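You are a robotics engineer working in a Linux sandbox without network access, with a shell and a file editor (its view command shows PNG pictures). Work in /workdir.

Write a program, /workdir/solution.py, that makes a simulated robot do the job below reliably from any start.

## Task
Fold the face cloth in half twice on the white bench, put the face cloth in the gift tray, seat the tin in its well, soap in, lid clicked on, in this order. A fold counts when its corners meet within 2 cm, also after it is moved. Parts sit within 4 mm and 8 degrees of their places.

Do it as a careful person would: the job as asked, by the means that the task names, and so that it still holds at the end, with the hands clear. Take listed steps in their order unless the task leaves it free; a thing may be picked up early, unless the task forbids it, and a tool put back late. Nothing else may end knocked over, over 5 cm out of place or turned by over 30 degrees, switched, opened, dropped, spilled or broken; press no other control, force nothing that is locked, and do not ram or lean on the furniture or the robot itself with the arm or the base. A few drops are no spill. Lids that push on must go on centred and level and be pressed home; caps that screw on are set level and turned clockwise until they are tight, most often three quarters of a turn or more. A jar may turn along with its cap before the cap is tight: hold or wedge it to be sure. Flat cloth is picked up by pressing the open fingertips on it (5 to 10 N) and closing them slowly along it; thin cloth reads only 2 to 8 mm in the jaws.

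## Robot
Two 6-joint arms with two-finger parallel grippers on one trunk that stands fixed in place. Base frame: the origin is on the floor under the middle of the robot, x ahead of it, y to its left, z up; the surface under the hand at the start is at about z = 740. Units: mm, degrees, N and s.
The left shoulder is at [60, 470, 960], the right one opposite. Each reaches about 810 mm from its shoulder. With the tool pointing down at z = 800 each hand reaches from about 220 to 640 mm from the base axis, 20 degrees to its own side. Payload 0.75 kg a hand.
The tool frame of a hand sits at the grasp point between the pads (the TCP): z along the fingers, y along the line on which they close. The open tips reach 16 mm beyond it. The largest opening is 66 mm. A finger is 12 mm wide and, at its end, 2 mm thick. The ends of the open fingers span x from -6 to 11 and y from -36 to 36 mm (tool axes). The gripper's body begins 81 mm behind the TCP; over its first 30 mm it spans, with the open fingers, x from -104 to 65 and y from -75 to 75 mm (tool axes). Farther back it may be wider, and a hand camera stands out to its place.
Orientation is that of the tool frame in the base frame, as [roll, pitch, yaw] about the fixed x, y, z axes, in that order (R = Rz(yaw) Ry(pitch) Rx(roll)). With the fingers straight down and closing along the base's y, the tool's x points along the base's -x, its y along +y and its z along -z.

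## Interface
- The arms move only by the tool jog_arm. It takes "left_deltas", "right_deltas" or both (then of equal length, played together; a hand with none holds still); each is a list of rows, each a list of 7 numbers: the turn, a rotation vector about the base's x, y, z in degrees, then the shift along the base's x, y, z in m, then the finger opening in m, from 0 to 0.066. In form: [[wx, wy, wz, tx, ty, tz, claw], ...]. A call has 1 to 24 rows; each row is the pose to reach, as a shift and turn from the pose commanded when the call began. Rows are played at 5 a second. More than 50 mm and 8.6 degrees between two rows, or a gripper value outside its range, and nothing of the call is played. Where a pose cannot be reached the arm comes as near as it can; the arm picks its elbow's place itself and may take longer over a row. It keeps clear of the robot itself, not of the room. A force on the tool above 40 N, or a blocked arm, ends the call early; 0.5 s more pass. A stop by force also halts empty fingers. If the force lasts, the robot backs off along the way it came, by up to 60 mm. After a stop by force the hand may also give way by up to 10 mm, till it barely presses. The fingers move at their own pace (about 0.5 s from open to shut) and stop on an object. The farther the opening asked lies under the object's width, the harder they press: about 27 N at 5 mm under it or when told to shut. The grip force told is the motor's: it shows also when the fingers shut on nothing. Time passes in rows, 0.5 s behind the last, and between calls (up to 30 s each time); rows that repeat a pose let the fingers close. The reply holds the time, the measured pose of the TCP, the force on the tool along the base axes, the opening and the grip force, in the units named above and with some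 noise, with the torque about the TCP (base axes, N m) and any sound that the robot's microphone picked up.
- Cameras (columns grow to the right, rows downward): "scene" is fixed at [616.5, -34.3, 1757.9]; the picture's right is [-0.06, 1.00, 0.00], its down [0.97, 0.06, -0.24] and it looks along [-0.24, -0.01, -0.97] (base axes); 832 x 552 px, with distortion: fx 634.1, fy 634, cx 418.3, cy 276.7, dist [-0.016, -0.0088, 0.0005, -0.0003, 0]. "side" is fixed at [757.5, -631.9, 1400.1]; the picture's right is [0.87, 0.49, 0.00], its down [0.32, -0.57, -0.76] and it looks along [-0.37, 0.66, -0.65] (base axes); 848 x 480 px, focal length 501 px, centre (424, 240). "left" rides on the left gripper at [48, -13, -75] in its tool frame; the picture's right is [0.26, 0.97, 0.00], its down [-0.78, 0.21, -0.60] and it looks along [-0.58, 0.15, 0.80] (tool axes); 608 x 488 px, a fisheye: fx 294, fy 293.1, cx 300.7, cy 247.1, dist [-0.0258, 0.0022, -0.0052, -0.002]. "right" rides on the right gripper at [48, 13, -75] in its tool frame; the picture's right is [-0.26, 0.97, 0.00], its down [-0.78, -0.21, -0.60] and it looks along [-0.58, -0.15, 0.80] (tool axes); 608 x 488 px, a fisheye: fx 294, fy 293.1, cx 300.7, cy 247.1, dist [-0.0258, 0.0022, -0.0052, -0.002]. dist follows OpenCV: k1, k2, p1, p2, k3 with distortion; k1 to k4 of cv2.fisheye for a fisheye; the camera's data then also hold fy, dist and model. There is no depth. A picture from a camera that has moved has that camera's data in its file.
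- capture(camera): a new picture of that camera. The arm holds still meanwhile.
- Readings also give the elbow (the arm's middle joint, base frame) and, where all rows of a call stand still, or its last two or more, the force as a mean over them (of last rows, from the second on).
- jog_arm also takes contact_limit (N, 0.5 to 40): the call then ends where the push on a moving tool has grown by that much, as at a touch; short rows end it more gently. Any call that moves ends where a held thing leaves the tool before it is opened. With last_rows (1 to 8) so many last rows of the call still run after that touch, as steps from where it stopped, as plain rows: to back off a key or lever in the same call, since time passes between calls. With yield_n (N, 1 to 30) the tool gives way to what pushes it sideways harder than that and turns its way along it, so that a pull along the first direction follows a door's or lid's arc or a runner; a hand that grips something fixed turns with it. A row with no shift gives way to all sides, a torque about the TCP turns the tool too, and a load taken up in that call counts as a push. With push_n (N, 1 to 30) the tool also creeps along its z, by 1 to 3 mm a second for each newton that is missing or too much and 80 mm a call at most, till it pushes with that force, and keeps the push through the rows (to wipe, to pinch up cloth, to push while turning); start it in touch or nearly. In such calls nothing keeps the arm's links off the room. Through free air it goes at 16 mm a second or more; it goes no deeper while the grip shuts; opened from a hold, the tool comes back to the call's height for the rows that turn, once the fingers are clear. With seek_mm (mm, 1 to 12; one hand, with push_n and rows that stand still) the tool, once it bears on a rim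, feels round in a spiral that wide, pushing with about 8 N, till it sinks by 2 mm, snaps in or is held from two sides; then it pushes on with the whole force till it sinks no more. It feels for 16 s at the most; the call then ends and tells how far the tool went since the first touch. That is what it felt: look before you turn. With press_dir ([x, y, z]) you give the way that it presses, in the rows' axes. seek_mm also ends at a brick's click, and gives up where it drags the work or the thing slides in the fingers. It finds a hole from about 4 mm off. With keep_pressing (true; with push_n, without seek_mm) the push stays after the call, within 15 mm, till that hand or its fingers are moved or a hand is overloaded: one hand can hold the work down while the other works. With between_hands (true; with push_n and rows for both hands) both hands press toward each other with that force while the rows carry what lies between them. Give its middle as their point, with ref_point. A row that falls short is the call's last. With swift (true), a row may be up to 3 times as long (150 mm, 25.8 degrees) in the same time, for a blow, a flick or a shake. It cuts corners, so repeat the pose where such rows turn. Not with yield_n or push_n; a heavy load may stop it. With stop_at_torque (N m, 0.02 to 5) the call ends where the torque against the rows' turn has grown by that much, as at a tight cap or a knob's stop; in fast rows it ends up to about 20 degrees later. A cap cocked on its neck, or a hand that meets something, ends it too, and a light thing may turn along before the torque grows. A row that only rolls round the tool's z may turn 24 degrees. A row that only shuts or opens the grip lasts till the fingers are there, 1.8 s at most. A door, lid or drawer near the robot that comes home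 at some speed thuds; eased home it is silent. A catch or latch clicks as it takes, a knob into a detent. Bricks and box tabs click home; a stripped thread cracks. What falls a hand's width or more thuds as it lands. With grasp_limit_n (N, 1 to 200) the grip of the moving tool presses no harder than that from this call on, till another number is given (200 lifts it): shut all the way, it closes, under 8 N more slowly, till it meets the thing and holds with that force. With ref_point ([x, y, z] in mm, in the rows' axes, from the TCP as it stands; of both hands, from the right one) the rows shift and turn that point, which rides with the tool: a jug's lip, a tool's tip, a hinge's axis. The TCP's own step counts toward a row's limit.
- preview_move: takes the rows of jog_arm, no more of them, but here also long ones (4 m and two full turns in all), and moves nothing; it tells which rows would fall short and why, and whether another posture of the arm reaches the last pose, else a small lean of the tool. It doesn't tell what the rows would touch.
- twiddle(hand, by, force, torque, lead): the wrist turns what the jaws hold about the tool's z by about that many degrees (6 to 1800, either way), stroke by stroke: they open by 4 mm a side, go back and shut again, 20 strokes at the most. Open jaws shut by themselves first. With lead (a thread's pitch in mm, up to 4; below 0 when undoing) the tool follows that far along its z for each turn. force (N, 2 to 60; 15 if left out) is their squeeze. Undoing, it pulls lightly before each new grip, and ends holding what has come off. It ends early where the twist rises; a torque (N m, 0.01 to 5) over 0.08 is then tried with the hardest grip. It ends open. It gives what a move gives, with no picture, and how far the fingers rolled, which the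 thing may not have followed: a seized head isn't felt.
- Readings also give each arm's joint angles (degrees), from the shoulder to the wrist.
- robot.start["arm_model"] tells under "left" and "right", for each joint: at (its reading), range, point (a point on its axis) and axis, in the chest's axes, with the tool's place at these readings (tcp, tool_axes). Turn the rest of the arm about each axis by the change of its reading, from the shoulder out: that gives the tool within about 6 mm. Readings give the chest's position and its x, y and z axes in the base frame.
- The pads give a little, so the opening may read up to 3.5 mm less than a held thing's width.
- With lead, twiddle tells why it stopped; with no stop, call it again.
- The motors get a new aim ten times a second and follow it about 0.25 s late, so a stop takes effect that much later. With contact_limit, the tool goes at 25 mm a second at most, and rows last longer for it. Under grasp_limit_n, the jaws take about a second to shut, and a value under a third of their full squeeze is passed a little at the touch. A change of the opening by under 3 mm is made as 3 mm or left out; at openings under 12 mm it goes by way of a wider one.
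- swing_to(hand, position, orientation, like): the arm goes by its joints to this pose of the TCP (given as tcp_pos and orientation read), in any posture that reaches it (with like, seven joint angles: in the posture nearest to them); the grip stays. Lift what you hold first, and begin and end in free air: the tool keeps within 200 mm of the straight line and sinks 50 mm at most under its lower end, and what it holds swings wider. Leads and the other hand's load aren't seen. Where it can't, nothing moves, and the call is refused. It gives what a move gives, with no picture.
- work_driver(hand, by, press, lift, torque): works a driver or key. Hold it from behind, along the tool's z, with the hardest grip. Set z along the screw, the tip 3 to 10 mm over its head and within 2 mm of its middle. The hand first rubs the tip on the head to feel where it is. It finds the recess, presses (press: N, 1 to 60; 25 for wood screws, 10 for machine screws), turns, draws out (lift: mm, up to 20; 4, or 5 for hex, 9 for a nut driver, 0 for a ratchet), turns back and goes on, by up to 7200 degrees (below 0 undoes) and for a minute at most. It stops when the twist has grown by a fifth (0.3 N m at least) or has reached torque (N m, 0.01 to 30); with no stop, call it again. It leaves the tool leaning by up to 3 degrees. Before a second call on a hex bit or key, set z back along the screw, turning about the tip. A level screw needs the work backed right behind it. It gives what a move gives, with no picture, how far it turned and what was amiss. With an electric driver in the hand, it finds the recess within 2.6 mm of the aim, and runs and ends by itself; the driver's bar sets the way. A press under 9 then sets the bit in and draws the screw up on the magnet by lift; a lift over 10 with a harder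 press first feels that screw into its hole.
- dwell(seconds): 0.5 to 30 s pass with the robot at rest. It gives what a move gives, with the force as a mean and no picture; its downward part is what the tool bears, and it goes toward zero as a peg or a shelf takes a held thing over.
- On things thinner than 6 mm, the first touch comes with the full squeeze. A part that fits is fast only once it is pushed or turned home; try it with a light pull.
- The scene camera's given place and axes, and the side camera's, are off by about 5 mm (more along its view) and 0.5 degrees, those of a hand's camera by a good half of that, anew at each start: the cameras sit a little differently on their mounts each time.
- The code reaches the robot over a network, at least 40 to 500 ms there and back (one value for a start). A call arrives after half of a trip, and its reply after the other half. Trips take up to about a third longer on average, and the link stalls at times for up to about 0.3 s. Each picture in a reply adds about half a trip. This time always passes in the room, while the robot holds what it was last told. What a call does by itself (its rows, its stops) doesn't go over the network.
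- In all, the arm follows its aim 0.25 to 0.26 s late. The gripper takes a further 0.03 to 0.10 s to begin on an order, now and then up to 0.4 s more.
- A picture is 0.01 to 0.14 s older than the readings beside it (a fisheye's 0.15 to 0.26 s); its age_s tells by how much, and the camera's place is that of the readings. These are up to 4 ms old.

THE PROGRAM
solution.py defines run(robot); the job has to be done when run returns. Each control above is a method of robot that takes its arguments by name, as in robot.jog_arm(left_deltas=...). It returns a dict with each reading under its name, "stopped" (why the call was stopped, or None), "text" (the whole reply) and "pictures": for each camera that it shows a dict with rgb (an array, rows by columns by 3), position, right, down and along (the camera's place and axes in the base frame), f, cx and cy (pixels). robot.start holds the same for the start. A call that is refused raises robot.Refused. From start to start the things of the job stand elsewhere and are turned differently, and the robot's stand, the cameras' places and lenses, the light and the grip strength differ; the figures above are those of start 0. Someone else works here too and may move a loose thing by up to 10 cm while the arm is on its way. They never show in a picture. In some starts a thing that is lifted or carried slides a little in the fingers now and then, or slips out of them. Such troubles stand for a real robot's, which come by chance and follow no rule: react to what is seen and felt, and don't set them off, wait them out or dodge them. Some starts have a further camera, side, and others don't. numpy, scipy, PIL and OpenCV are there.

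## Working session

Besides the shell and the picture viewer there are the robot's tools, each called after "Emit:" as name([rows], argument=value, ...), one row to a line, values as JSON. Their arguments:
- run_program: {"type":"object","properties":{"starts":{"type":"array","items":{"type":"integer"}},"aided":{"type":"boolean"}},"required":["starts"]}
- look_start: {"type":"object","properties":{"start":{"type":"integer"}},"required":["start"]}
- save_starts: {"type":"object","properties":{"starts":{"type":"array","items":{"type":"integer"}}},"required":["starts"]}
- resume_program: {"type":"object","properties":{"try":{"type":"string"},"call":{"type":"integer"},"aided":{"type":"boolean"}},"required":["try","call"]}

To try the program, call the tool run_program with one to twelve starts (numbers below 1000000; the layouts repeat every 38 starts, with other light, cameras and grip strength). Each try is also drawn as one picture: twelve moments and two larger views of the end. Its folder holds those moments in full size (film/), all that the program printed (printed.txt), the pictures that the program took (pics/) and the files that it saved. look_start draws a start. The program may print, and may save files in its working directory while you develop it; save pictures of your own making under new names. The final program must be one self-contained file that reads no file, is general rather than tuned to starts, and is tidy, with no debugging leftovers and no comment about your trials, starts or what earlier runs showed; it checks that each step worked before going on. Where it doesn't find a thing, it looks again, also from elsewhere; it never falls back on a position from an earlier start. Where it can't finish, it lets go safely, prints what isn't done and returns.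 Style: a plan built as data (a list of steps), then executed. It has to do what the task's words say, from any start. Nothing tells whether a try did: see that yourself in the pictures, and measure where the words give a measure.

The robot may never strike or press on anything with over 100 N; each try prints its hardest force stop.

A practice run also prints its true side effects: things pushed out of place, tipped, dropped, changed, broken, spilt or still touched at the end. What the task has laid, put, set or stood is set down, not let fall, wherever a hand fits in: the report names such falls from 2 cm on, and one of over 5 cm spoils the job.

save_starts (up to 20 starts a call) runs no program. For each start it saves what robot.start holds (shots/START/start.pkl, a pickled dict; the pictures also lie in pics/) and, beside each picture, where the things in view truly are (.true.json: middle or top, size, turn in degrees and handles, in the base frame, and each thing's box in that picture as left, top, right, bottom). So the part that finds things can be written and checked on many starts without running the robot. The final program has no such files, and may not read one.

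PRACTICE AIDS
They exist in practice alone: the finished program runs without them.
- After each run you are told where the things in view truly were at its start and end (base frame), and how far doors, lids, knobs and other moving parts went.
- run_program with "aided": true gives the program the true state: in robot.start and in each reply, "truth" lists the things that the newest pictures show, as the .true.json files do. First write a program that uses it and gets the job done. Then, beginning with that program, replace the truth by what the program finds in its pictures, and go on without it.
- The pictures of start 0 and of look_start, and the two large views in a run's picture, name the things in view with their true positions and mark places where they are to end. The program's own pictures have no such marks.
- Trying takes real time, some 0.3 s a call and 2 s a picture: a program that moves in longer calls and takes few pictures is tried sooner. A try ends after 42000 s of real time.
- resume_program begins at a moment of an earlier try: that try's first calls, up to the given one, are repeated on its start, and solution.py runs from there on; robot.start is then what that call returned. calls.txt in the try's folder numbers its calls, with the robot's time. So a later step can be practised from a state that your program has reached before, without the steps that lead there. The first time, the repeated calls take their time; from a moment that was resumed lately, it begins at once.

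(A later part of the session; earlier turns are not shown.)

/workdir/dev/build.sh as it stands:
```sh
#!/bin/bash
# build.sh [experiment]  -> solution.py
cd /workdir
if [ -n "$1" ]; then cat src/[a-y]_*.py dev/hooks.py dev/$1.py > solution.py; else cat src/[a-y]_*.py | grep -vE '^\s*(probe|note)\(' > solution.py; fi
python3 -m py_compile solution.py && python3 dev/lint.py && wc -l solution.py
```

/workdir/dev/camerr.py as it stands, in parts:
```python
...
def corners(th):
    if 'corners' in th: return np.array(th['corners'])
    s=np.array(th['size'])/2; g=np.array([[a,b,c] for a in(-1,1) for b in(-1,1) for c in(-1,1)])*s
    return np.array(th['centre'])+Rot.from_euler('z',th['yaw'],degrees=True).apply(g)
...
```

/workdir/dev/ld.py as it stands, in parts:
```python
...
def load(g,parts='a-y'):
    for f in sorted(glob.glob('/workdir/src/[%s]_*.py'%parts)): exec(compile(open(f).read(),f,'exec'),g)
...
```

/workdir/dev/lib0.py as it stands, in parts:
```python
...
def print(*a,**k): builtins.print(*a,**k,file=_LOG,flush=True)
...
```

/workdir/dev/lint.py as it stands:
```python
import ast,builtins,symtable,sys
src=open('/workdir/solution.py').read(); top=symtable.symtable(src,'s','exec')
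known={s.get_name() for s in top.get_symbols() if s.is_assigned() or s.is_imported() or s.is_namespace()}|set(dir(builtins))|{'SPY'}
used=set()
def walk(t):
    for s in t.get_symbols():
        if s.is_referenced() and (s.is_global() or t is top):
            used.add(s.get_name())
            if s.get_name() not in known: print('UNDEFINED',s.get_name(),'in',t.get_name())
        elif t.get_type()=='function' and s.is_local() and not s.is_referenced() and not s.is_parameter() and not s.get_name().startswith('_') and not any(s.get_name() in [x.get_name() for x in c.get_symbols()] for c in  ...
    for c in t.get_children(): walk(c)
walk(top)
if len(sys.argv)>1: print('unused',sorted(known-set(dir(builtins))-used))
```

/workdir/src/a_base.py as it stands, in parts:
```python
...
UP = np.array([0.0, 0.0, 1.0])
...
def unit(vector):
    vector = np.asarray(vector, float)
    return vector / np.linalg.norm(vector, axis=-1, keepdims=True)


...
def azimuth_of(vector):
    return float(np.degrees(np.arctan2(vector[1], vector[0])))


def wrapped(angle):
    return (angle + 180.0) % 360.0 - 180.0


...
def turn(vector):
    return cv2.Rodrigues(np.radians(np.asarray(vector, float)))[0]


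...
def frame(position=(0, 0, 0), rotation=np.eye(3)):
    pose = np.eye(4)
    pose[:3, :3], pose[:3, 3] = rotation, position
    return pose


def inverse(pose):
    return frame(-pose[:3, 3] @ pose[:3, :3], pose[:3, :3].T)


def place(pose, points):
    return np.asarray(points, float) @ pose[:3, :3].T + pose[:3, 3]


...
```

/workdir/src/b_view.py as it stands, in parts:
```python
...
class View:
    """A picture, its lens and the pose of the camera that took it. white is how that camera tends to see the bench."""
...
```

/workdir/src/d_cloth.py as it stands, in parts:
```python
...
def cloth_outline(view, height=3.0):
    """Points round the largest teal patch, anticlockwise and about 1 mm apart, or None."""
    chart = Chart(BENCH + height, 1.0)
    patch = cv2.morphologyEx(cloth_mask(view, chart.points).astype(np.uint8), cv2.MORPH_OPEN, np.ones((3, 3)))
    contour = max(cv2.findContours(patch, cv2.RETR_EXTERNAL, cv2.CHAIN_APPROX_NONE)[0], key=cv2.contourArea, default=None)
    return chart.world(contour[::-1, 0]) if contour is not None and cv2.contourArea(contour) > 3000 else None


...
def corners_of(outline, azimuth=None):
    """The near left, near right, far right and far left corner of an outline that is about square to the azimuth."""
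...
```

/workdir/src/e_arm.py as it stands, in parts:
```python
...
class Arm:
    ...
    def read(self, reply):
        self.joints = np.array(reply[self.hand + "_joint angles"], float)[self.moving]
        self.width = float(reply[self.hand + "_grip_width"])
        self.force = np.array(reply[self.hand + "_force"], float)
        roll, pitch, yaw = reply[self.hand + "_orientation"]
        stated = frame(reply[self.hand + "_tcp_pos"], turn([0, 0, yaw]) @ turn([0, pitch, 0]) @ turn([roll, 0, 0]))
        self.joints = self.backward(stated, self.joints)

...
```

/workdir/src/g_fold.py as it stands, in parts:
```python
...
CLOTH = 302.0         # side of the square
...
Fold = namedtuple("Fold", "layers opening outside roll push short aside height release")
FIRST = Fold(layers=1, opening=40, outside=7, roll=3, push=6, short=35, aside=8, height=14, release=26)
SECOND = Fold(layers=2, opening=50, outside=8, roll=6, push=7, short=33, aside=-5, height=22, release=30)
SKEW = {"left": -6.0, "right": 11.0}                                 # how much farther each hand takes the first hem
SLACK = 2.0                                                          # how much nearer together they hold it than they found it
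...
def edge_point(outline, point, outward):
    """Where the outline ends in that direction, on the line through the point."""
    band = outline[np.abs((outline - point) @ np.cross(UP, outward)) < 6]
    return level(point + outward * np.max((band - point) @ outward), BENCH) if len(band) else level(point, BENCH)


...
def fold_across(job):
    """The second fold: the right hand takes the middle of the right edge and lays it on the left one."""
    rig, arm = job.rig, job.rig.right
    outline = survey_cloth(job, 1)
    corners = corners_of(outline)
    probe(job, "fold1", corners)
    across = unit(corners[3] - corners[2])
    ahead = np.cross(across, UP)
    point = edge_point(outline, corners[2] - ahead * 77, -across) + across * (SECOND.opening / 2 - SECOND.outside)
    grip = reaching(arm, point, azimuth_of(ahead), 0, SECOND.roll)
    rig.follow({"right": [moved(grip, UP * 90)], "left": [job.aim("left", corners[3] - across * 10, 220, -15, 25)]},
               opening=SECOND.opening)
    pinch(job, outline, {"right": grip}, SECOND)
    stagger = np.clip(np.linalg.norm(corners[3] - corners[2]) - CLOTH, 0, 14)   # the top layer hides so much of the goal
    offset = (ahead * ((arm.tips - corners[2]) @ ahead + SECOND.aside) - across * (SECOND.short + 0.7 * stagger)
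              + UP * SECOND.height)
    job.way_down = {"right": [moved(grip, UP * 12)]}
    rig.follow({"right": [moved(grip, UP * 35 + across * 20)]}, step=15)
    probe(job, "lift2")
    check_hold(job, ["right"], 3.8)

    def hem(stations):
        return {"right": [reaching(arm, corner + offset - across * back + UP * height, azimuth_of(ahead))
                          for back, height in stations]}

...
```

```bash
cd /workdir; sed -i 's/; n=\[f for f in fs.*$//' dev/t111.py; python3 dev/t111.py 056
```

```text
2394 true far len 302 hem 291 fit3-c3 [-3.  4.] fit2-c2 [-5.  5.] z [756. 753. 743. 743.]
2395 true far len 301 hem 293 fit3-c3 [-6. -2.] fit2-c2 [ 4. -1.] z [755. 753. 743. 743.]
2396 true far len 301 hem 290 fit3-c3 [-2.  5.] fit2-c2 [2. 1.] z [754. 753. 743. 743.]
2397 true far len 300 hem 290 fit3-c3 [-4. -1.] fit2-c2 [10.  2.] z [755. 753. 743. 743.]
2401 true far len 302 hem 292 fit3-c3 [-3.  6.] fit2-c2 [3. 1.] z [755. 752. 743. 743.]
2402 true far len 302 hem 292 fit3-c3 [-3.  6.] fit2-c2 [ 4. -1.] z [755. 754. 743. 743.]
2404 true far len 301 hem 287 fit3-c3 [-4.  1.] fit2-c2 [-7.  2.] z [757. 755. 743. 743.]
2411 true far len 301 hem 292 fit3-c3 [-2.  1.] fit2-c2 [6. 3.] z [754. 750. 743. 743.]
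2412 true far len 301 hem 292 fit3-c3 [-3.  6.] fit2-c2 [ 8. 18.] z [752. 752. 743. 743.]
2414 true far len 299 hem 292 fit3-c3 [-4. 11.] fit2-c2 [15. 23.] z [752. 752. 743. 743.]
2415 true far len 301 hem 291 fit3-c3 [-1.  1.] fit2-c2 [-4.  1.] z [754. 752. 743. 743.]
2431 true far len 301 hem 296 fit3-c3 [-3.  2.] fit2-c2 [6. 3.] z [754. 752. 743. 743.]
```

View /workdir/dev/img/a.png

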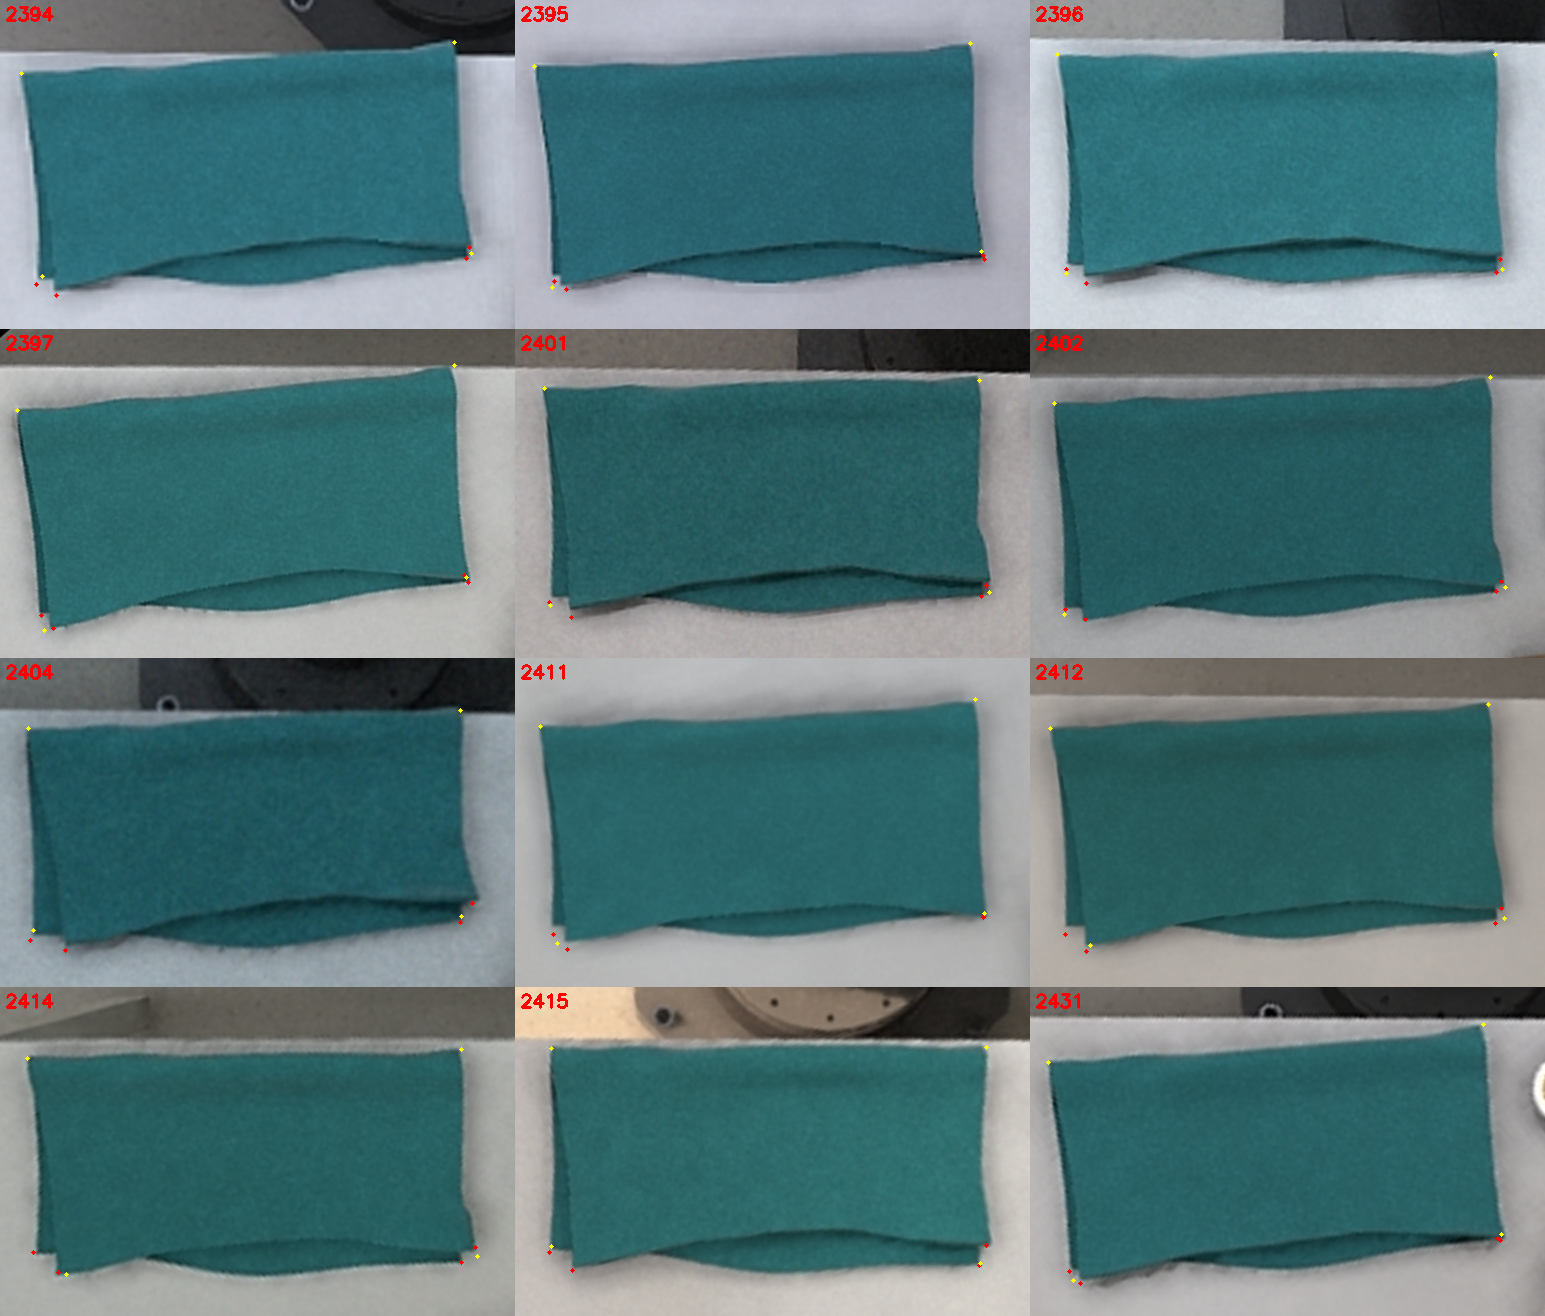

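```bash
cd /workdir; cat > dev/t112.py <<'EOF'
# cache of fold-1 outlines with the truths of folds 1 and 2
from ld import *
load(globals())
from PIL import Image
PAR={'049':(42,-3.5),'050':(39,-8),'051':(40,.5),'052':(37,0),'055':(42,-2),'056':(33,-5)}
out=[]
for r,(sh,asd) in PAR.items():
  for run in sorted(glob.glob('runs/%s_*'%r)):
    L=pickle.load(open(run+'/log.pkl','rb')); g={}
    for p in L['extra']['probe']: g.setdefault(p[0],p)
    if 'fold2' not in g: continue
    p=g['fold1']; fs=sorted(glob.glob(run+'/pics/*_scene.png'))
    ks=[i for i,e in enumerate(L['log'][:p[1]]) if e[0]=='capture' and e[1]['camera']=='scene']; f=fs[len(ks)]
    im=np.array(Image.open(f).convert('RGB')); v=View({**L['log'][ks[-1]][2]['pictures']['scene'],'rgb':im},L['fixed']['scene'])
    o=cloth_outline(v,6.0); out.append(dict(run=run,r=r,short=sh,aside=asd,outline=o,g=g,aims=[p for p in L['extra']['probe'] if p[0]=='aim2'],chk=np.abs(corners_of(o)-p[5]).max()))
pickle.dump(out,open('dev/f1cache.pkl','wb')); print(len(out),np.round([x['chk'] for x in out],1))
EOF
python3 dev/t112.py
cat > dev/t113.py <<'EOF'
from ld import *
load(globals())
D=pickle.load(open('dev/f1cache.pkl','rb')); R=[]; N=[]
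for d in D:
    g=d['g']; K=inverse(g['fold2'][5]@frame(rotation=turn(UP*45))); A=place(K,g['fold2'][2]); a=(A-A[3])[:3,:2].ravel(); f1=place(K,g['fold1'][2])
    if np.abs(a).max()>40: continue
    c=g['fold1'][5]; o=d['outline']; ac=unit(c[3]-c[2]); ah=np.cross(ac,UP)
    ac2=unit(c[0]-c[1]); ah2=np.cross(ac2,UP); u=(o-c[1])@ac2; w=(o-c[1])@ah2; Lx=(c[0]-c[1])@ac2
    near=w<60; nl=np.median(w[near&(u>Lx-60)&(u<Lx-12)]); nr=np.median(w[near&(u>12)&(u<60)])
    fr=w[u<35].max(); fl=w[u>Lx-25].max(); c2=(c[2]-c[1])@ah2
    far=w>100; ul=np.sort(u[far])[-8:].mean(); ur=np.sort(u[far])[:8].mean(); mid=(w>60)&(w<90); ml=u[mid].max(); mr=u[mid].min()
    ang=wrapped(azimuth_of(ac)-azimuth_of(ac2))
    T=g['fold1'][2]; tr=lambda p:(p-c[1])@ah2
    R.append(dict(aside=d['aside'],short=d['short'],c2=c2-150,fr=fr-150,fl=fl-150,nl=nl,nr=nr,ang=ang,st=np.clip(np.linalg.norm(c[3]-c[2])-302,0,14),far=ul-ur-302,mid=ml-mr-302,lft=ul-ml,rgt=ur-mr,
      ytop=(a[3]+a[5]-a[1])/2,y2=a[5],xtop=(a[2]+a[4]-a[0])/2,x2=a[4],t1=tr(T[1])-150,t2=tr(T[2])-150,t0=tr(T[0])-150,t3=tr(T[3])-150,c0x=(f1[0]-f1[3])[0],c1x=(f1[1]-f1[2])[0],slack=float(d['r']=='056' or g['fold1'][7].get('slack',0)>0),w=g['lift2'][4]['right'])); N.append(d['run'][5:8]+d['run'][-4:])
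col=lambda n:np.array([r[n] for r in R])
def fit(y,cols):
    X=np.c_[np.ones(len(R)),np.array([col(c) for c in cols]).T]; b,*_=np.linalg.lstsq(X,col(y),rcond=None); e=col(y)-X@b; se=np.sqrt(np.diag(np.linalg.inv(X.T@X)))*e.std()
    print(y,'sd %.1f'%(e.std()*np.sqrt(len(e)/(len(e)-len(b)))),' '.join('%s %.2f(%.2f)'%t for t in zip(['1']+cols,b,se))); return e
for n in 'c2 fr fl nl nr ang far mid lft rgt t0 t1 t2 t3'.split(): print(n,'%.1f+-%.1f'%(col(n).mean(),col(n).std()),end=' | ')
print()
for y in('ytop','y2'):
  for cols in(['aside'],['aside','c2'],['aside','c2','fr'],['aside','c2','fl'],['aside','c2','fl','ang'],['aside','c2','fl','nl','nr'],['aside','c2','fl','fr','nl','nr','ang','slack'],['aside','c2','t0','t1','t2','t3']): fit(y,cols)
for y in('xtop','x2'):
  for cols in(['short','slack'],['short','slack','st'],['short','slack','st','far'],['short','slack','st','lft','rgt'],['short','slack','st','far','mid','lft','c2','fr','fl'],['short','slack','st','c0x','c1x'],['short','st','c0x','c1x','w']): fit(y,cols)
EOF
python3 dev/t113.py
```

```text
72 [0.  0.1 0.  0.2 0.2 0.2 0.  0.2 0.  0.  0.3 0.1 0.  0.  0.1 0.1 0.  0.  0.  0.  0.  0.  0.  0.2 0.2 0.  0.  0.  0.  0.  0.  0.  0.  0.  0.  0.  0.3 0.1 0.1 0.  0.  0.  0.6 0.1 0.2 0.3 0.8 0.  0.2
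 0.1 0.1 0.2 0.  0.  0.6 0.3 0.  0.  0.1 0.  0.  0.  0.  0.  0.  0.  0.  0.2 0.  0.2 0.4 0. ]
c2 1.7+-3.3 | fr 1.7+-1.2 | fl -1.1+-1.9 | nl 3.9+-1.7 | nr 1.5+-0.7 | ang 1.0+-0.8 | far 2.4+-3.4 | mid -2.5+-2.0 | lft 4.8+-2.4 | rgt -0.2+-1.3 | t0 -2.9+-3.8 | t1 6.2+-3.3 | t2 0.6+-4.6 | t3 0.1+-2.2 | 
ytop sd 4.8 1 -0.36(0.80) aside 1.16(0.19)
ytop sd 3.5 1 1.48(0.61) aside 1.20(0.14) c2 -1.00(0.12)
ytop sd 3.5 1 0.92(0.78) aside 1.22(0.14) c2 -1.06(0.13) fr 0.42(0.36)
ytop sd 3.4 1 2.26(0.67) aside 1.25(0.13) c2 -1.05(0.12) fl 0.50(0.21)
ytop sd 3.3 1 2.73(0.76) aside 1.23(0.13) c2 -0.88(0.18) fl 0.32(0.25) ang -1.04(0.79)
ytop sd 3.3 1 3.01(1.12) aside 1.26(0.13) c2 -1.07(0.13) fl 0.43(0.20) nl -0.61(0.28) nr 1.12(0.70)
ytop sd 3.3 1 3.80(1.42) aside 1.22(0.13) c2 -0.93(0.19) fl 0.24(0.24) fr 0.37(0.35) nl -0.68(0.31) nr 0.80(0.72) ang -1.03(0.81) slack -0.95(1.06)
ytop sd 3.2 1 0.44(1.18) aside 1.30(0.13) c2 -1.08(0.14) t0 -0.23(0.12) t1 0.10(0.16) t2 0.30(0.11) t3 0.15(0.19)
y2 sd 5.0 1 -1.90(0.84) aside 1.31(0.20)
y2 sd 4.6 1 -0.73(0.82) aside 1.33(0.18) c2 -0.63(0.16)
y2 sd 4.6 1 -0.86(1.04) aside 1.34(0.18) c2 -0.65(0.18) fr 0.09(0.48)
y2 sd 4.6 1 -0.70(0.93) aside 1.34(0.18) c2 -0.64(0.17) fl 0.02(0.29)
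y2 sd 4.6 1 0.26(1.03) aside 1.30(0.18) c2 -0.28(0.24) fl -0.36(0.34) ang -2.11(1.08)
y2 sd 4.4 1 -3.70(1.49) aside 1.35(0.17) c2 -0.91(0.18) fl -0.02(0.27) nl -0.19(0.37) nr 2.89(0.93)
y2 sd 4.3 1 -0.70(1.83) aside 1.24(0.17) c2 -0.52(0.25) fl -0.37(0.31) fr -0.25(0.45) nl -0.43(0.40) nr 2.79(0.93) ang -2.24(1.04) slack -2.73(1.37)
y2 sd 3.3 1 2.51(1.22) aside 1.28(0.13) c2 -1.12(0.14) t0 0.25(0.13) t1 -0.37(0.17) t2 0.82(0.12) t3 -0.30(0.19)
xtop sd 3.8 1 -40.91(6.57) short 1.11(0.16) slack 1.76(1.19)
xtop sd 3.8 1 -41.90(6.71) short 1.12(0.17) slack 2.20(1.35) st 0.09(0.14)
xtop sd 3.8 1 -42.59(7.20) short 1.14(0.18) slack 2.30(1.40) st 0.04(0.24) far 0.07(0.26)
xtop sd 3.8 1 -43.64(7.21) short 1.18(0.18) slack 2.26(1.36) st 0.17(0.20) lft -0.21(0.26) rgt -0.10(0.41)
xtop sd 3.8 1 -41.68(7.51) short 1.17(0.19) slack 2.51(1.49) st 0.26(0.25) far -0.39(0.47) mid 0.64(0.52) lft 0.04(0.47) c2 -0.26(0.18) fr -0.35(0.41) fl -0.23(0.24)
xtop sd 3.5 1 -37.78(6.87) short 1.00(0.16) slack -4.14(2.00) st 0.29(0.16) c0x 0.87(0.22) c1x -0.63(0.18)
xtop sd 3.6 1 -47.60(9.08) short 1.13(0.15) st 0.26(0.18) c0x 0.47(0.17) c1x -0.36(0.14) w 0.64(0.98)
x2 sd 5.1 1 -62.28(8.85) short 1.70(0.22) slack 4.59(1.60)
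x2 sd 4.9 1 -57.89(8.75) short 1.65(0.22) slack 2.63(1.76) st -0.42(0.18)
x2 sd 4.6 1 -46.35(8.61) short 1.34(0.21) slack 0.99(1.68) st 0.43(0.29) far -1.15(0.31)
x2 sd 4.6 1 -57.58(8.56) short 1.71(0.22) slack 3.40(1.61) st 0.23(0.23) lft -1.11(0.31) rgt 1.04(0.49)
x2 sd 4.5 1 -50.35(8.89) short 1.52(0.23) slack 2.62(1.77) st 0.57(0.30) far -1.40(0.56) mid 0.90(0.61) lft -0.12(0.56) c2 0.02(0.21) fr -0.51(0.48) fl -0.38(0.28)
x2 sd 3.8 1 -33.76(7.58) short 1.13(0.18) slack -4.29(2.20) st 0.40(0.18) c0x 1.30(0.24) c1x -0.14(0.20)
x2 sd 3.9 1 -40.96(10.00) short 1.26(0.17) st 0.40(0.20) c0x 0.92(0.18) c1x 0.13(0.15) w 0.21(1.08)
```

```bash
cd /workdir; python3 - <<'EOF'
p='src/g_fold.py'; s=open(p).read()
def rep(a,b):
    global s
    assert s.count(a)==1,a
    s=s.replace(a,b)
rep("push=6, short=35, aside=8,","push=6, short=35, aside=4,")
rep("push=7, short=33, aside=-5,","push=7, short=37, aside=-2.5,")
rep('''SKEW = {"left": -6.0, "right": 11.0} ''','''SKEW = {"left": -5.0, "right": 7.0}  ''')
rep('''    across = unit(corners[3] - corners[2])
    ahead = np.cross(across, UP)
    point = edge_point(outline, corners[2] - ahead * 77, -across) + across * (SECOND.opening / 2 - SECOND.outside)
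''','''    across = unit(corners[0] - corners[1])   # along the crease, which unlike the two hems is a single clear line
    ahead = np.cross(across, UP)
    point = edge_point(outline, corners[1] + ahead * CLOTH / 4, -across) + across * (SECOND.opening / 2 - SECOND.outside)
''')
rep('''    stagger = np.clip(np.linalg.norm(corners[3] - corners[2]) - CLOTH, 0, 14)   # the top layer hides so much of the goal
    offset = (ahead * ((arm.tips - corners[2]) @ ahead + SECOND.aside) - across * (SECOND.short + 0.7 * stagger)
              + UP * SECOND.height)
''','''    offset = ahead * ((arm.tips - corners[1]) @ ahead - CLOTH / 2 + SECOND.aside) - across * SECOND.short + UP * SECOND.height
''')
open(p,'w').write(s)
EOF
dev/build.sh && python3 dev/m11.py 0 1 2 3 2>&1 | tail -5; dev/build.sh x23; python3 -c "print([2432+l for l in (0,4,5,6,9,11,14,15,16,19,20,22)], 2432%38)"
```

```text
1708 solution.py
0:425,22  1:425,-42 [(61, 'left', 0, 1, -38, 13, [491.0, 254.0, 769.0])] 2:425,50  3:425,22  1818 solution.py
[2432, 2436, 2437, 2438, 2441, 2443, 2446, 2447, 2448, 2451, 2452, 2454] 0
```

Emit:
run_program(starts=[2432,2436,2437,2438,2441,2443,2446,2447,2448,2451,2452,2454], aided=true)

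```text
start 2432: the program ran to its end; ended at 143 s after 83 calls; force stops 0; side effects: none; picture: runs/057_start2432/film.png
truly, at the start (base frame, mm): face cloth middle [528.0, -172.0, 743.0], its own corners [[333.0, -66.0, 743.0], [420.0, -355.0, 743.0], [713.0, -274.0, 743.0], [626.0, 15.0, 743.0]], 100% lying open; white bench top [680.0, 190.0, 740.0], turned -90.0 degrees; gift tray top [572.0, 248.0, 745.0], turned -95.0 degrees; gift tray middle [569.0, 210.0, 754.0], turned -95.0 degrees; soap tin middle [330.0, 313.0, 760.0], turned -129.0 degrees; round soap middle [366.0, 205.0, 758.0], turned 90.0 degrees; soap tin lid middle [318.0, 130.0, 752.0], turned -172.0 degrees; tin board middle [366.0, 205.0, 743.0], turned -90.0 degrees; folded yellow t-shirt middle [503.0, 556.0, 775.0], turned -89.0 degrees; folded yellow t-shirt middle [520.0, 561.0, 755.0], turned -91.0 degrees; shirt board middle [510.0, 560.0, 743.0], turned -90.0 degrees
truly, at the end (base frame, mm): face cloth middle [575.0, 253.0, 759.0], its own corners [[513.0, 318.0, 754.0], [511.0, 325.0, 759.0], [522.0, 330.0, 766.0], [517.0, 318.0, 748.0]], 27% lying open; white bench top [680.0, 190.0, 740.0], turned -90.0 degrees; gift tray top [572.0, 248.0, 745.0], turned -95.0 degrees; gift tray middle [569.0, 210.0, 754.0], turned -95.0 degrees; soap tin middle [330.0, 313.0, 760.0], turned -129.0 degrees; round soap middle [366.0, 205.0, 758.0], turned 90.0 degrees; soap tin lid middle [318.0, 130.0, 752.0], turned -172.0 degrees; folded yellow t-shirt middle [503.0, 556.0, 775.0], turned -89.0 degrees; folded yellow t-shirt middle [520.0, 561.0, 755.0], turned -91.0 degrees; shirt board middle [510.0, 560.0, 743.0], turned -90.0 degrees; tin board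 middle [366.0, 205.0, 743.0], turned -90.0 degrees
f10 c15

start 2436: the program ran to its end; ended at 146 s after 87 calls; force stops 0; side effects: none; picture: runs/057_start2436/film.png
truly, at the start (base frame, mm): face cloth middle [502.0, -126.0, 743.0], its own corners [[343.0, 29.0, 743.0], [348.0, -273.0, 743.0], [651.0, -275.0, 743.0], [647.0, 27.0, 743.0]], 100% lying open; white bench top [680.0, 290.0, 740.0], turned -90.0 degrees; gift tray top [565.0, 348.0, 745.0], turned -90.0 degrees; gift tray middle [564.0, 311.0, 754.0], turned -90.0 degrees; soap tin middle [352.0, 421.0, 760.0], turned 68.0 degrees; round soap middle [366.0, 305.0, 758.0], turned 90.0 degrees; soap tin lid middle [331.0, 190.0, 752.0], turned 15.0 degrees; tin board middle [366.0, 305.0, 743.0], turned -90.0 degrees; folded yellow t-shirt middle [504.0, 656.0, 775.0], turned -89.0 degrees; folded yellow t-shirt middle [521.0, 661.0, 755.0], turned -91.0 degrees; shirt board middle [510.0, 660.0, 743.0], turned -90.0 degrees
truly, at the end (base frame, mm): face cloth middle [558.0, 351.0, 758.0], its own corners [[494.0, 421.0, 756.0], [494.0, 425.0, 761.0], [503.0, 428.0, 769.0], [493.0, 421.0, 748.0]], 27% lying open; white bench top [680.0, 290.0, 740.0], turned -90.0 degrees; gift tray top [565.0, 348.0, 745.0], turned -90.0 degrees; gift tray middle [564.0, 311.0, 754.0], turned -90.0 degrees; soap tin middle [352.0, 421.0, 760.0], turned 68.0 degrees; round soap middle [366.0, 305.0, 758.0], turned 90.0 degrees; soap tin lid middle [331.0, 190.0, 752.0], turned 15.0 degrees; tin board middle [366.0, 305.0, 743.0], turned -90.0 degrees; folded yellow t-shirt middle [504.0, 656.0, 775.0], turned -89.0 degrees; folded yellow t-shirt middle [521.0, 661.0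, 755.0], turned -91.0 degrees; shirt board middle [510.0, 660.0, 743.0], turned -90.0 degrees
f12 c12

start 2437: the program ran to its end; ended at 181 s after 88 calls; force stops 0; side effects: none; picture: runs/057_start2437/film.png
truly, at the start (base frame, mm): face cloth middle [569.0, -114.0, 743.0], its own corners [[411.0, 41.0, 743.0], [414.0, -261.0, 743.0], [718.0, -263.0, 743.0], [714.0, 39.0, 743.0]], 100% lying open; white bench top [730.0, 290.0, 740.0], turned -90.0 degrees; gift tray top [622.0, 327.0, 745.0], turned -88.0 degrees; gift tray middle [623.0, 289.0, 754.0], turned -88.0 degrees; soap tin middle [409.0, 383.0, 760.0], turned 87.0 degrees; round soap middle [404.0, 293.0, 758.0], turned 87.0 degrees; soap tin lid middle [399.0, 203.0, 752.0], turned 87.0 degrees; tin board middle [404.0, 293.0, 743.0], turned -93.0 degrees; folded yellow t-shirt middle [554.0, 656.0, 775.0], turned -89.0 degrees; folded yellow t-shirt middle [571.0, 661.0, 755.0], turned -91.0 degrees; shirt board middle [560.0, 660.0, 743.0], turned -90.0 degrees
truly, at the end (base frame, mm): face cloth middle [615.0, 334.0, 759.0], its own corners [[551.0, 405.0, 755.0], [548.0, 398.0, 760.0], [550.0, 402.0, 770.0], [555.0, 404.0, 748.0]], 27% lying open; white bench top [730.0, 290.0, 740.0], turned -90.0 degrees; gift tray top [622.0, 327.0, 745.0], turned -88.0 degrees; gift tray middle [623.0, 289.0, 754.0], turned -88.0 degrees; soap tin middle [409.0, 383.0, 760.0], turned 87.0 degrees; round soap middle [404.0, 293.0, 758.0], turned 87.0 degrees; soap tin lid middle [399.0, 203.0, 752.0], turned 87.0 degrees; tin board middle [404.0, 293.0, 743.0], turned -93.0 degrees; folded yellow t-shirt middle [554.0, 656.0, 775.0], turned -89.0 degrees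; folded yellow t-shirt middle [571.0, 661.0, 755.0], turned -91.0 degrees; shirt board middle [560.0, 660.0, 743.0], turned -90.0 degrees
f7 c9

start 2438: the program ran to its end; ended at 146 s after 84 calls; force stops 0; side effects: none; picture: runs/057_start2438/film.png
truly, at the start (base frame, mm): face cloth middle [519.0, -187.0, 743.0], its own corners [[384.0, -12.0, 743.0], [345.0, -311.0, 743.0], [646.0, -355.0, 743.0], [684.0, -56.0, 743.0]], 100% lying open; white bench top [680.0, 190.0, 740.0], turned -90.0 degrees; gift tray top [579.0, 236.0, 745.0], turned -94.0 degrees; gift tray middle [577.0, 199.0, 754.0], turned -94.0 degrees; soap tin middle [333.0, 311.0, 760.0], turned 63.0 degrees; round soap middle [366.0, 205.0, 758.0], turned 90.0 degrees; soap tin lid middle [315.0, 105.0, 751.0], turned 104.0 degrees; tin board middle [366.0, 205.0, 743.0], turned -90.0 degrees
truly, at the end (base frame, mm): face cloth middle [567.0, 243.0, 759.0], its own corners [[516.0, 323.0, 756.0], [513.0, 320.0, 761.0], [525.0, 323.0, 772.0], [518.0, 324.0, 748.0]], 27% lying open; white bench top [680.0, 190.0, 740.0], turned -90.0 degrees; gift tray top [579.0, 236.0, 745.0], turned -94.0 degrees; gift tray middle [577.0, 199.0, 754.0], turned -94.0 degrees; soap tin middle [333.0, 311.0, 760.0], turned 63.0 degrees; round soap middle [366.0, 205.0, 758.0], turned 90.0 degrees; soap tin lid middle [315.0, 105.0, 751.0], turned 104.0 degrees; folded yellow t-shirt middle [504.0, 556.0, 775.0], turned -89.0 degrees; folded yellow t-shirt middle [521.0, 561.0, 755.0], turned -91.0 degrees; shirt board middle [510.0, 560.0, 743.0], turned -90.0 degrees; tin board middle [366.0, 205.0, 743.0], turned -90.0 degrees
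f12 c12

start 2441: the program ran to its end; ended at 162 s after 89 calls; force stops 0; side effects: none; picture: runs/057_start2441/film.png
truly, at the start (base frame, mm): face cloth middle [456.0, -69.0, 743.0], its own corners [[299.0, 87.0, 743.0], [300.0, -215.0, 743.0], [604.0, -219.0, 743.0], [602.0, 83.0, 743.0]], 100% lying open; white bench top [630.0, 290.0, 740.0], turned -90.0 degrees; gift tray top [521.0, 356.0, 745.0], turned -91.0 degrees; gift tray middle [520.0, 318.0, 754.0], turned -91.0 degrees; soap tin middle [289.0, 445.0, 759.0], turned -29.0 degrees; round soap middle [316.0, 305.0, 758.0], turned 90.0 degrees; soap tin lid middle [274.0, 185.0, 751.0], turned -123.0 degrees; tin board middle [316.0, 305.0, 743.0], turned -90.0 degrees; folded yellow t-shirt middle [454.0, 656.0, 775.0], turned -89.0 degrees; folded yellow t-shirt middle [471.0, 661.0, 755.0], turned -91.0 degrees; shirt board middle [460.0, 660.0, 743.0], turned -90.0 degrees
truly, at the end (base frame, mm): face cloth middle [511.0, 355.0, 759.0], its own corners [[448.0, 426.0, 756.0], [449.0, 429.0, 762.0], [463.0, 431.0, 769.0], [450.0, 427.0, 748.0]], 26% lying open; white bench top [630.0, 290.0, 740.0], turned -90.0 degrees; gift tray top [521.0, 356.0, 745.0], turned -91.0 degrees; gift tray middle [520.0, 318.0, 754.0], turned -91.0 degrees; soap tin middle [289.0, 445.0, 759.0], turned -29.0 degrees; round soap middle [316.0, 305.0, 758.0], turned 90.0 degrees; soap tin lid middle [274.0, 185.0, 751.0], turned -123.0 degrees; folded yellow t-shirt middle [454.0, 656.0, 775.0], turned -89.0 degrees; tin board middle [316.0, 305.0, 743.0], turned -90.0 degrees; folded yellow t-shirt middle [471.0, 661.0, 755.0], turned -91.0 degrees; shirt board middle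 [460.0, 660.0, 743.0], turned -90.0 degrees
f13 c15

start 2443: the program ran to its end; ended at 136 s after 86 calls; force stops 0; side effects: none; picture: runs/057_start2443/film.png
truly, at the start (base frame, mm): face cloth middle [516.0, -167.0, 743.0], its own corners [[356.0, -13.0, 743.0], [363.0, -315.0, 743.0], [667.0, -314.0, 743.0], [659.0, -12.0, 743.0]], 100% lying open; white bench top [680.0, 190.0, 740.0], turned -90.0 degrees; gift tray top [555.0, 244.0, 745.0], turned -86.0 degrees; gift tray middle [558.0, 207.0, 754.0], turned -86.0 degrees; soap tin middle [325.0, 339.0, 760.0], turned -92.0 degrees; round soap middle [366.0, 205.0, 758.0], turned 90.0 degrees; soap tin lid middle [366.0, 115.0, 752.0], turned 90.0 degrees; tin board middle [366.0, 205.0, 743.0], turned -90.0 degrees; folded yellow t-shirt middle [503.0, 556.0, 775.0], turned -89.0 degrees; folded yellow t-shirt middle [520.0, 561.0, 755.0], turned -91.0 degrees; shirt board middle [510.0, 560.0, 743.0], turned -90.0 degrees
truly, at the end (base frame, mm): face cloth middle [544.0, 246.0, 757.0], its own corners [[482.0, 322.0, 754.0], [477.0, 315.0, 759.0], [479.0, 316.0, 770.0], [483.0, 321.0, 748.0]], 28% lying open; white bench top [680.0, 190.0, 740.0], turned -90.0 degrees; gift tray top [555.0, 244.0, 745.0], turned -86.0 degrees; gift tray middle [558.0, 207.0, 754.0], turned -86.0 degrees; soap tin middle [325.0, 339.0, 760.0], turned -92.0 degrees; round soap middle [366.0, 205.0, 758.0], turned 90.0 degrees; soap tin lid middle [366.0, 115.0, 752.0], turned 90.0 degrees; folded yellow t-shirt middle [503.0, 556.0, 775.0], turned -89.0 degrees; folded yellow t-shirt middle [520.0, 561.0, 755.0], turned -91.0 degrees; shirt board middle [510.0, 560.0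, 743.0], turned -90.0 degrees; tin board middle [366.0, 205.0, 743.0], turned -90.0 degrees
f9 c8

start 2446: the program ran to its end; ended at 184 s after 93 calls; force stops 0; side effects: none; picture: runs/057_start2446/film.png
truly, at the start (base frame, mm): face cloth middle [570.0, -78.0, 743.0], its own corners [[424.0, 89.0, 743.0], [404.0, -212.0, 743.0], [707.0, -238.0, 743.0], [727.0, 63.0, 743.0]], 100% lying open; white bench top [730.0, 290.0, 740.0], turned -90.0 degrees; gift tray top [619.0, 330.0, 745.0], turned -83.0 degrees; gift tray middle [623.0, 292.0, 754.0], turned -83.0 degrees; soap tin middle [375.0, 446.0, 759.0], turned -20.0 degrees; round soap middle [416.0, 305.0, 758.0], turned 90.0 degrees; soap tin lid middle [383.0, 217.0, 752.0], turned -54.0 degrees; tin board middle [416.0, 305.0, 743.0], turned -90.0 degrees; folded yellow t-shirt middle [554.0, 656.0, 775.0], turned -89.0 degrees
truly, at the end (base frame, mm): face cloth middle [612.0, 334.0, 759.0], its own corners [[538.0, 395.0, 754.0], [537.0, 399.0, 760.0], [547.0, 401.0, 769.0], [539.0, 394.0, 748.0]], 27% lying open; white bench top [730.0, 290.0, 740.0], turned -90.0 degrees; gift tray top [619.0, 330.0, 745.0], turned -83.0 degrees; gift tray middle [623.0, 292.0, 754.0], turned -83.0 degrees; soap tin middle [375.0, 446.0, 759.0], turned -20.0 degrees; round soap middle [416.0, 305.0, 758.0], turned 90.0 degrees; soap tin lid middle [383.0, 217.0, 752.0], turned -54.0 degrees; tin board middle [416.0, 305.0, 743.0], turned -90.0 degrees; folded yellow t-shirt middle [554.0, 656.0, 775.0], turned -89.0 degrees; folded yellow t-shirt middle [571.0, 661.0, 755.0], turned -91.0 degrees; shirt board middle [560.0, 660.0, 743.0], turned -90.0 degrees
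f11 c10

start 2447: the program ran to its end; ended at 146 s after 88 calls; force stops 0; side effects: none; picture: runs/057_start2447/film.png
truly, at the start (base frame, mm): face cloth middle [480.0, -226.0, 743.0], its own corners [[315.0, -78.0, 743.0], [332.0, -380.0, 743.0], [636.0, -368.0, 743.0], [618.0, -66.0, 743.0]], 100% lying open; white bench top [680.0, 190.0, 740.0], turned -90.0 degrees; gift tray top [572.0, 248.0, 745.0], turned -85.0 degrees; gift tray middle [575.0, 211.0, 754.0], turned -85.0 degrees; soap tin middle [332.0, 336.0, 760.0], turned -1.0 degrees; round soap middle [349.0, 230.0, 758.0], turned 88.0 degrees; soap tin lid middle [347.0, 140.0, 752.0], turned 88.0 degrees; tin board middle [349.0, 230.0, 743.0], turned -92.0 degrees; folded yellow t-shirt middle [504.0, 556.0, 775.0], turned -89.0 degrees; folded yellow t-shirt middle [521.0, 561.0, 755.0], turned -91.0 degrees; shirt board middle [510.0, 560.0, 743.0], turned -90.0 degrees
truly, at the end (base frame, mm): face cloth middle [568.0, 252.0, 759.0], its own corners [[506.0, 321.0, 756.0], [491.0, 317.0, 758.0], [503.0, 321.0, 768.0], [504.0, 319.0, 748.0]], 26% lying open; white bench top [680.0, 190.0, 740.0], turned -90.0 degrees; gift tray top [572.0, 248.0, 745.0], turned -85.0 degrees; gift tray middle [575.0, 211.0, 754.0], turned -85.0 degrees; soap tin middle [332.0, 336.0, 760.0], turned -1.0 degrees; round soap middle [349.0, 230.0, 758.0], turned 88.0 degrees; soap tin lid middle [347.0, 140.0, 752.0], turned 88.0 degrees; folded yellow t-shirt middle [504.0, 556.0, 775.0], turned -89.0 degrees; folded yellow t-shirt middle [521.0, 561.0, 755.0], turned -91.0 degrees; shirt board middle [510.0, 560.0, 743.0], turned -90.0 degrees; tin board middle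 [349.0, 230.0, 743.0], turned -92.0 degrees
f18 c15

start 2448: the program ran to its end; ended at 173 s after 102 calls; force stops 0; side effects: none; picture: runs/057_start2448/film.png
truly, at the start (base frame, mm): face cloth middle [510.0, -221.0, 743.0], its own corners [[323.0, -102.0, 743.0], [389.0, -397.0, 743.0], [687.0, -335.0, 743.0], [620.0, -41.0, 743.0]], 100% lying open; white bench top [680.0, 190.0, 740.0], turned -90.0 degrees; gift tray top [579.0, 231.0, 745.0], turned -102.0 degrees; gift tray middle [572.0, 195.0, 754.0], turned -102.0 degrees; soap tin middle [366.0, 295.0, 760.0], turned 90.0 degrees; round soap middle [366.0, 205.0, 758.0], turned 90.0 degrees; soap tin lid middle [317.0, 132.0, 751.0], turned 95.0 degrees; tin board middle [366.0, 205.0, 743.0], turned -90.0 degrees
truly, at the end (base frame, mm): face cloth middle [570.0, 236.0, 759.0], its own corners [[536.0, 323.0, 754.0], [527.0, 329.0, 760.0], [538.0, 323.0, 770.0], [532.0, 323.0, 748.0]], 27% lying open; white bench top [680.0, 190.0, 740.0], turned -90.0 degrees; gift tray top [579.0, 231.0, 745.0], turned -102.0 degrees; gift tray middle [572.0, 195.0, 754.0], turned -102.0 degrees; soap tin middle [366.0, 295.0, 760.0], turned 90.0 degrees; round soap middle [366.0, 205.0, 758.0], turned 90.0 degrees; soap tin lid middle [317.0, 132.0, 751.0], turned 95.0 degrees; folded yellow t-shirt middle [504.0, 556.0, 775.0], turned -89.0 degrees; folded yellow t-shirt middle [521.0, 561.0, 755.0], turned -91.0 degrees; shirt board middle [510.0, 560.0, 743.0], turned -90.0 degrees; tin board middle [366.0, 205.0, 743.0], turned -90.0 degrees
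f13 c12

start 2451: the program ran to its end; ended at 184 s after 98 calls; force stops 0; side effects: none; picture: runs/057_start2451/film.png
truly, at the start (base frame, mm): face cloth middle [516.0, -221.0, 743.0], its own corners [[322.0, -114.0, 743.0], [407.0, -404.0, 743.0], [700.0, -324.0, 743.0], [615.0, -34.0, 743.0]], 100% lying open; white bench top [680.0, 190.0, 740.0], turned -90.0 degrees; gift tray top [551.0, 244.0, 745.0], turned -92.0 degrees; gift tray middle [550.0, 207.0, 754.0], turned -92.0 degrees; soap tin middle [325.0, 294.0, 760.0], turned -153.0 degrees; round soap middle [359.0, 213.0, 758.0], turned 89.0 degrees; soap tin lid middle [340.0, 73.0, 752.0], turned -76.0 degrees; tin board middle [359.0, 213.0, 743.0], turned -91.0 degrees; folded yellow t-shirt middle [504.0, 556.0, 775.0], turned -89.0 degrees
truly, at the end (base frame, mm): face cloth middle [551.0, 248.0, 759.0], its own corners [[494.0, 314.0, 753.0], [485.0, 327.0, 754.0], [489.0, 328.0, 767.0], [495.0, 313.0, 748.0]], 28% lying open; white bench top [680.0, 190.0, 740.0], turned -90.0 degrees; gift tray top [551.0, 244.0, 745.0], turned -92.0 degrees; gift tray middle [550.0, 207.0, 754.0], turned -92.0 degrees; soap tin middle [325.0, 294.0, 760.0], turned -153.0 degrees; round soap middle [359.0, 213.0, 758.0], turned 89.0 degrees; soap tin lid middle [340.0, 73.0, 752.0], turned -76.0 degrees; folded yellow t-shirt middle [504.0, 556.0, 775.0], turned -89.0 degrees; folded yellow t-shirt middle [521.0, 561.0, 755.0], turned -91.0 degrees; shirt board middle [510.0, 560.0, 743.0], turned -90.0 degrees; tin board middle [359.0, 213.0, 743.0], turned -91.0 degrees
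f8 c17

start 2452: the program ran to its end; ended at 159 s after 96 calls; force stops 0; side effects: none; picture: runs/057_start2452/film.png
truly, at the start (base frame, mm): face cloth middle [559.0, -143.0, 743.0], its own corners [[406.0, 17.0, 743.0], [400.0, -285.0, 743.0], [703.0, -296.0, 743.0], [709.0, 5.0, 743.0]], 100% lying open; white bench top [680.0, 190.0, 740.0], turned -90.0 degrees; gift tray top [574.0, 228.0, 745.0], turned -74.0 degrees; gift tray middle [584.0, 192.0, 754.0], turned -74.0 degrees; soap tin middle [312.0, 326.0, 759.0], turned -169.0 degrees; round soap middle [355.0, 215.0, 758.0], turned 87.0 degrees; soap tin lid middle [351.0, 126.0, 752.0], turned 87.0 degrees; tin board middle [355.0, 215.0, 743.0], turned -93.0 degrees; folded yellow t-shirt middle [504.0, 556.0, 775.0], turned -89.0 degrees; folded yellow t-shirt middle [521.0, 561.0, 755.0], turned -91.0 degrees; shirt board middle [510.0, 560.0, 743.0], turned -90.0 degrees
truly, at the end (base frame, mm): face cloth middle [572.0, 235.0, 757.0], its own corners [[493.0, 290.0, 753.0], [486.0, 288.0, 759.0], [490.0, 282.0, 769.0], [499.0, 295.0, 748.0]], 27% lying open; white bench top [680.0, 190.0, 740.0], turned -90.0 degrees; gift tray top [574.0, 228.0, 745.0], turned -74.0 degrees; gift tray middle [584.0, 192.0, 754.0], turned -74.0 degrees; soap tin middle [312.0, 326.0, 759.0], turned -169.0 degrees; round soap middle [355.0, 215.0, 758.0], turned 87.0 degrees; soap tin lid middle [351.0, 126.0, 752.0], turned 87.0 degrees; folded yellow t-shirt middle [504.0, 556.0, 775.0], turned -89.0 degrees; folded yellow t-shirt middle [521.0, 561.0, 755.0], turned -91.0 degrees; shirt board middle [510.0, 560.0, 743.0], turned -90.0 degrees; tin board middle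 [355.0, 215.0, 743.0], turned -93.0 degrees
f19 c15

start 2454: the program ran to its end; ended at 161 s after 86 calls; force stops 0; side effects: none; picture: runs/057_start2454/film.png
truly, at the start (base frame, mm): face cloth middle [517.0, -96.0, 743.0], its own corners [[343.0, 41.0, 743.0], [379.0, -259.0, 743.0], [682.0, -228.0, 743.0], [645.0, 72.0, 743.0]], 100% lying open; white bench top [680.0, 240.0, 740.0], turned -90.0 degrees; gift tray top [558.0, 285.0, 745.0], turned -95.0 degrees; gift tray middle [555.0, 247.0, 754.0], turned -95.0 degrees; soap tin middle [339.0, 369.0, 760.0], turned -118.0 degrees; round soap middle [361.0, 248.0, 758.0], turned 92.0 degrees; soap tin lid middle [337.0, 126.0, 752.0], turned 68.0 degrees; tin board middle [361.0, 248.0, 743.0], turned -88.0 degrees; folded yellow t-shirt middle [503.0, 606.0, 775.0], turned -89.0 degrees; folded yellow t-shirt middle [520.0, 611.0, 755.0], turned -91.0 degrees; shirt board middle [510.0, 610.0, 743.0], turned -90.0 degrees
truly, at the end (base frame, mm): face cloth middle [553.0, 289.0, 759.0], its own corners [[497.0, 366.0, 756.0], [493.0, 362.0, 761.0], [501.0, 360.0, 771.0], [499.0, 366.0, 748.0]], 27% lying open; white bench top [680.0, 240.0, 740.0], turned -90.0 degrees; gift tray top [558.0, 285.0, 745.0], turned -95.0 degrees; gift tray middle [555.0, 247.0, 754.0], turned -95.0 degrees; soap tin middle [339.0, 369.0, 760.0], turned -118.0 degrees; round soap middle [361.0, 248.0, 758.0], turned 92.0 degrees; soap tin lid middle [337.0, 126.0, 752.0], turned 68.0 degrees; folded yellow t-shirt middle [503.0, 606.0, 775.0], turned -89.0 degrees; folded yellow t-shirt middle [520.0, 611.0, 755.0], turned -91.0 degrees; shirt board middle [510.0, 610.0,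 743.0], turned -90.0 degrees; tin board middle [361.0, 248.0, 743.0], turned -88.0 degrees
f8 c8
```

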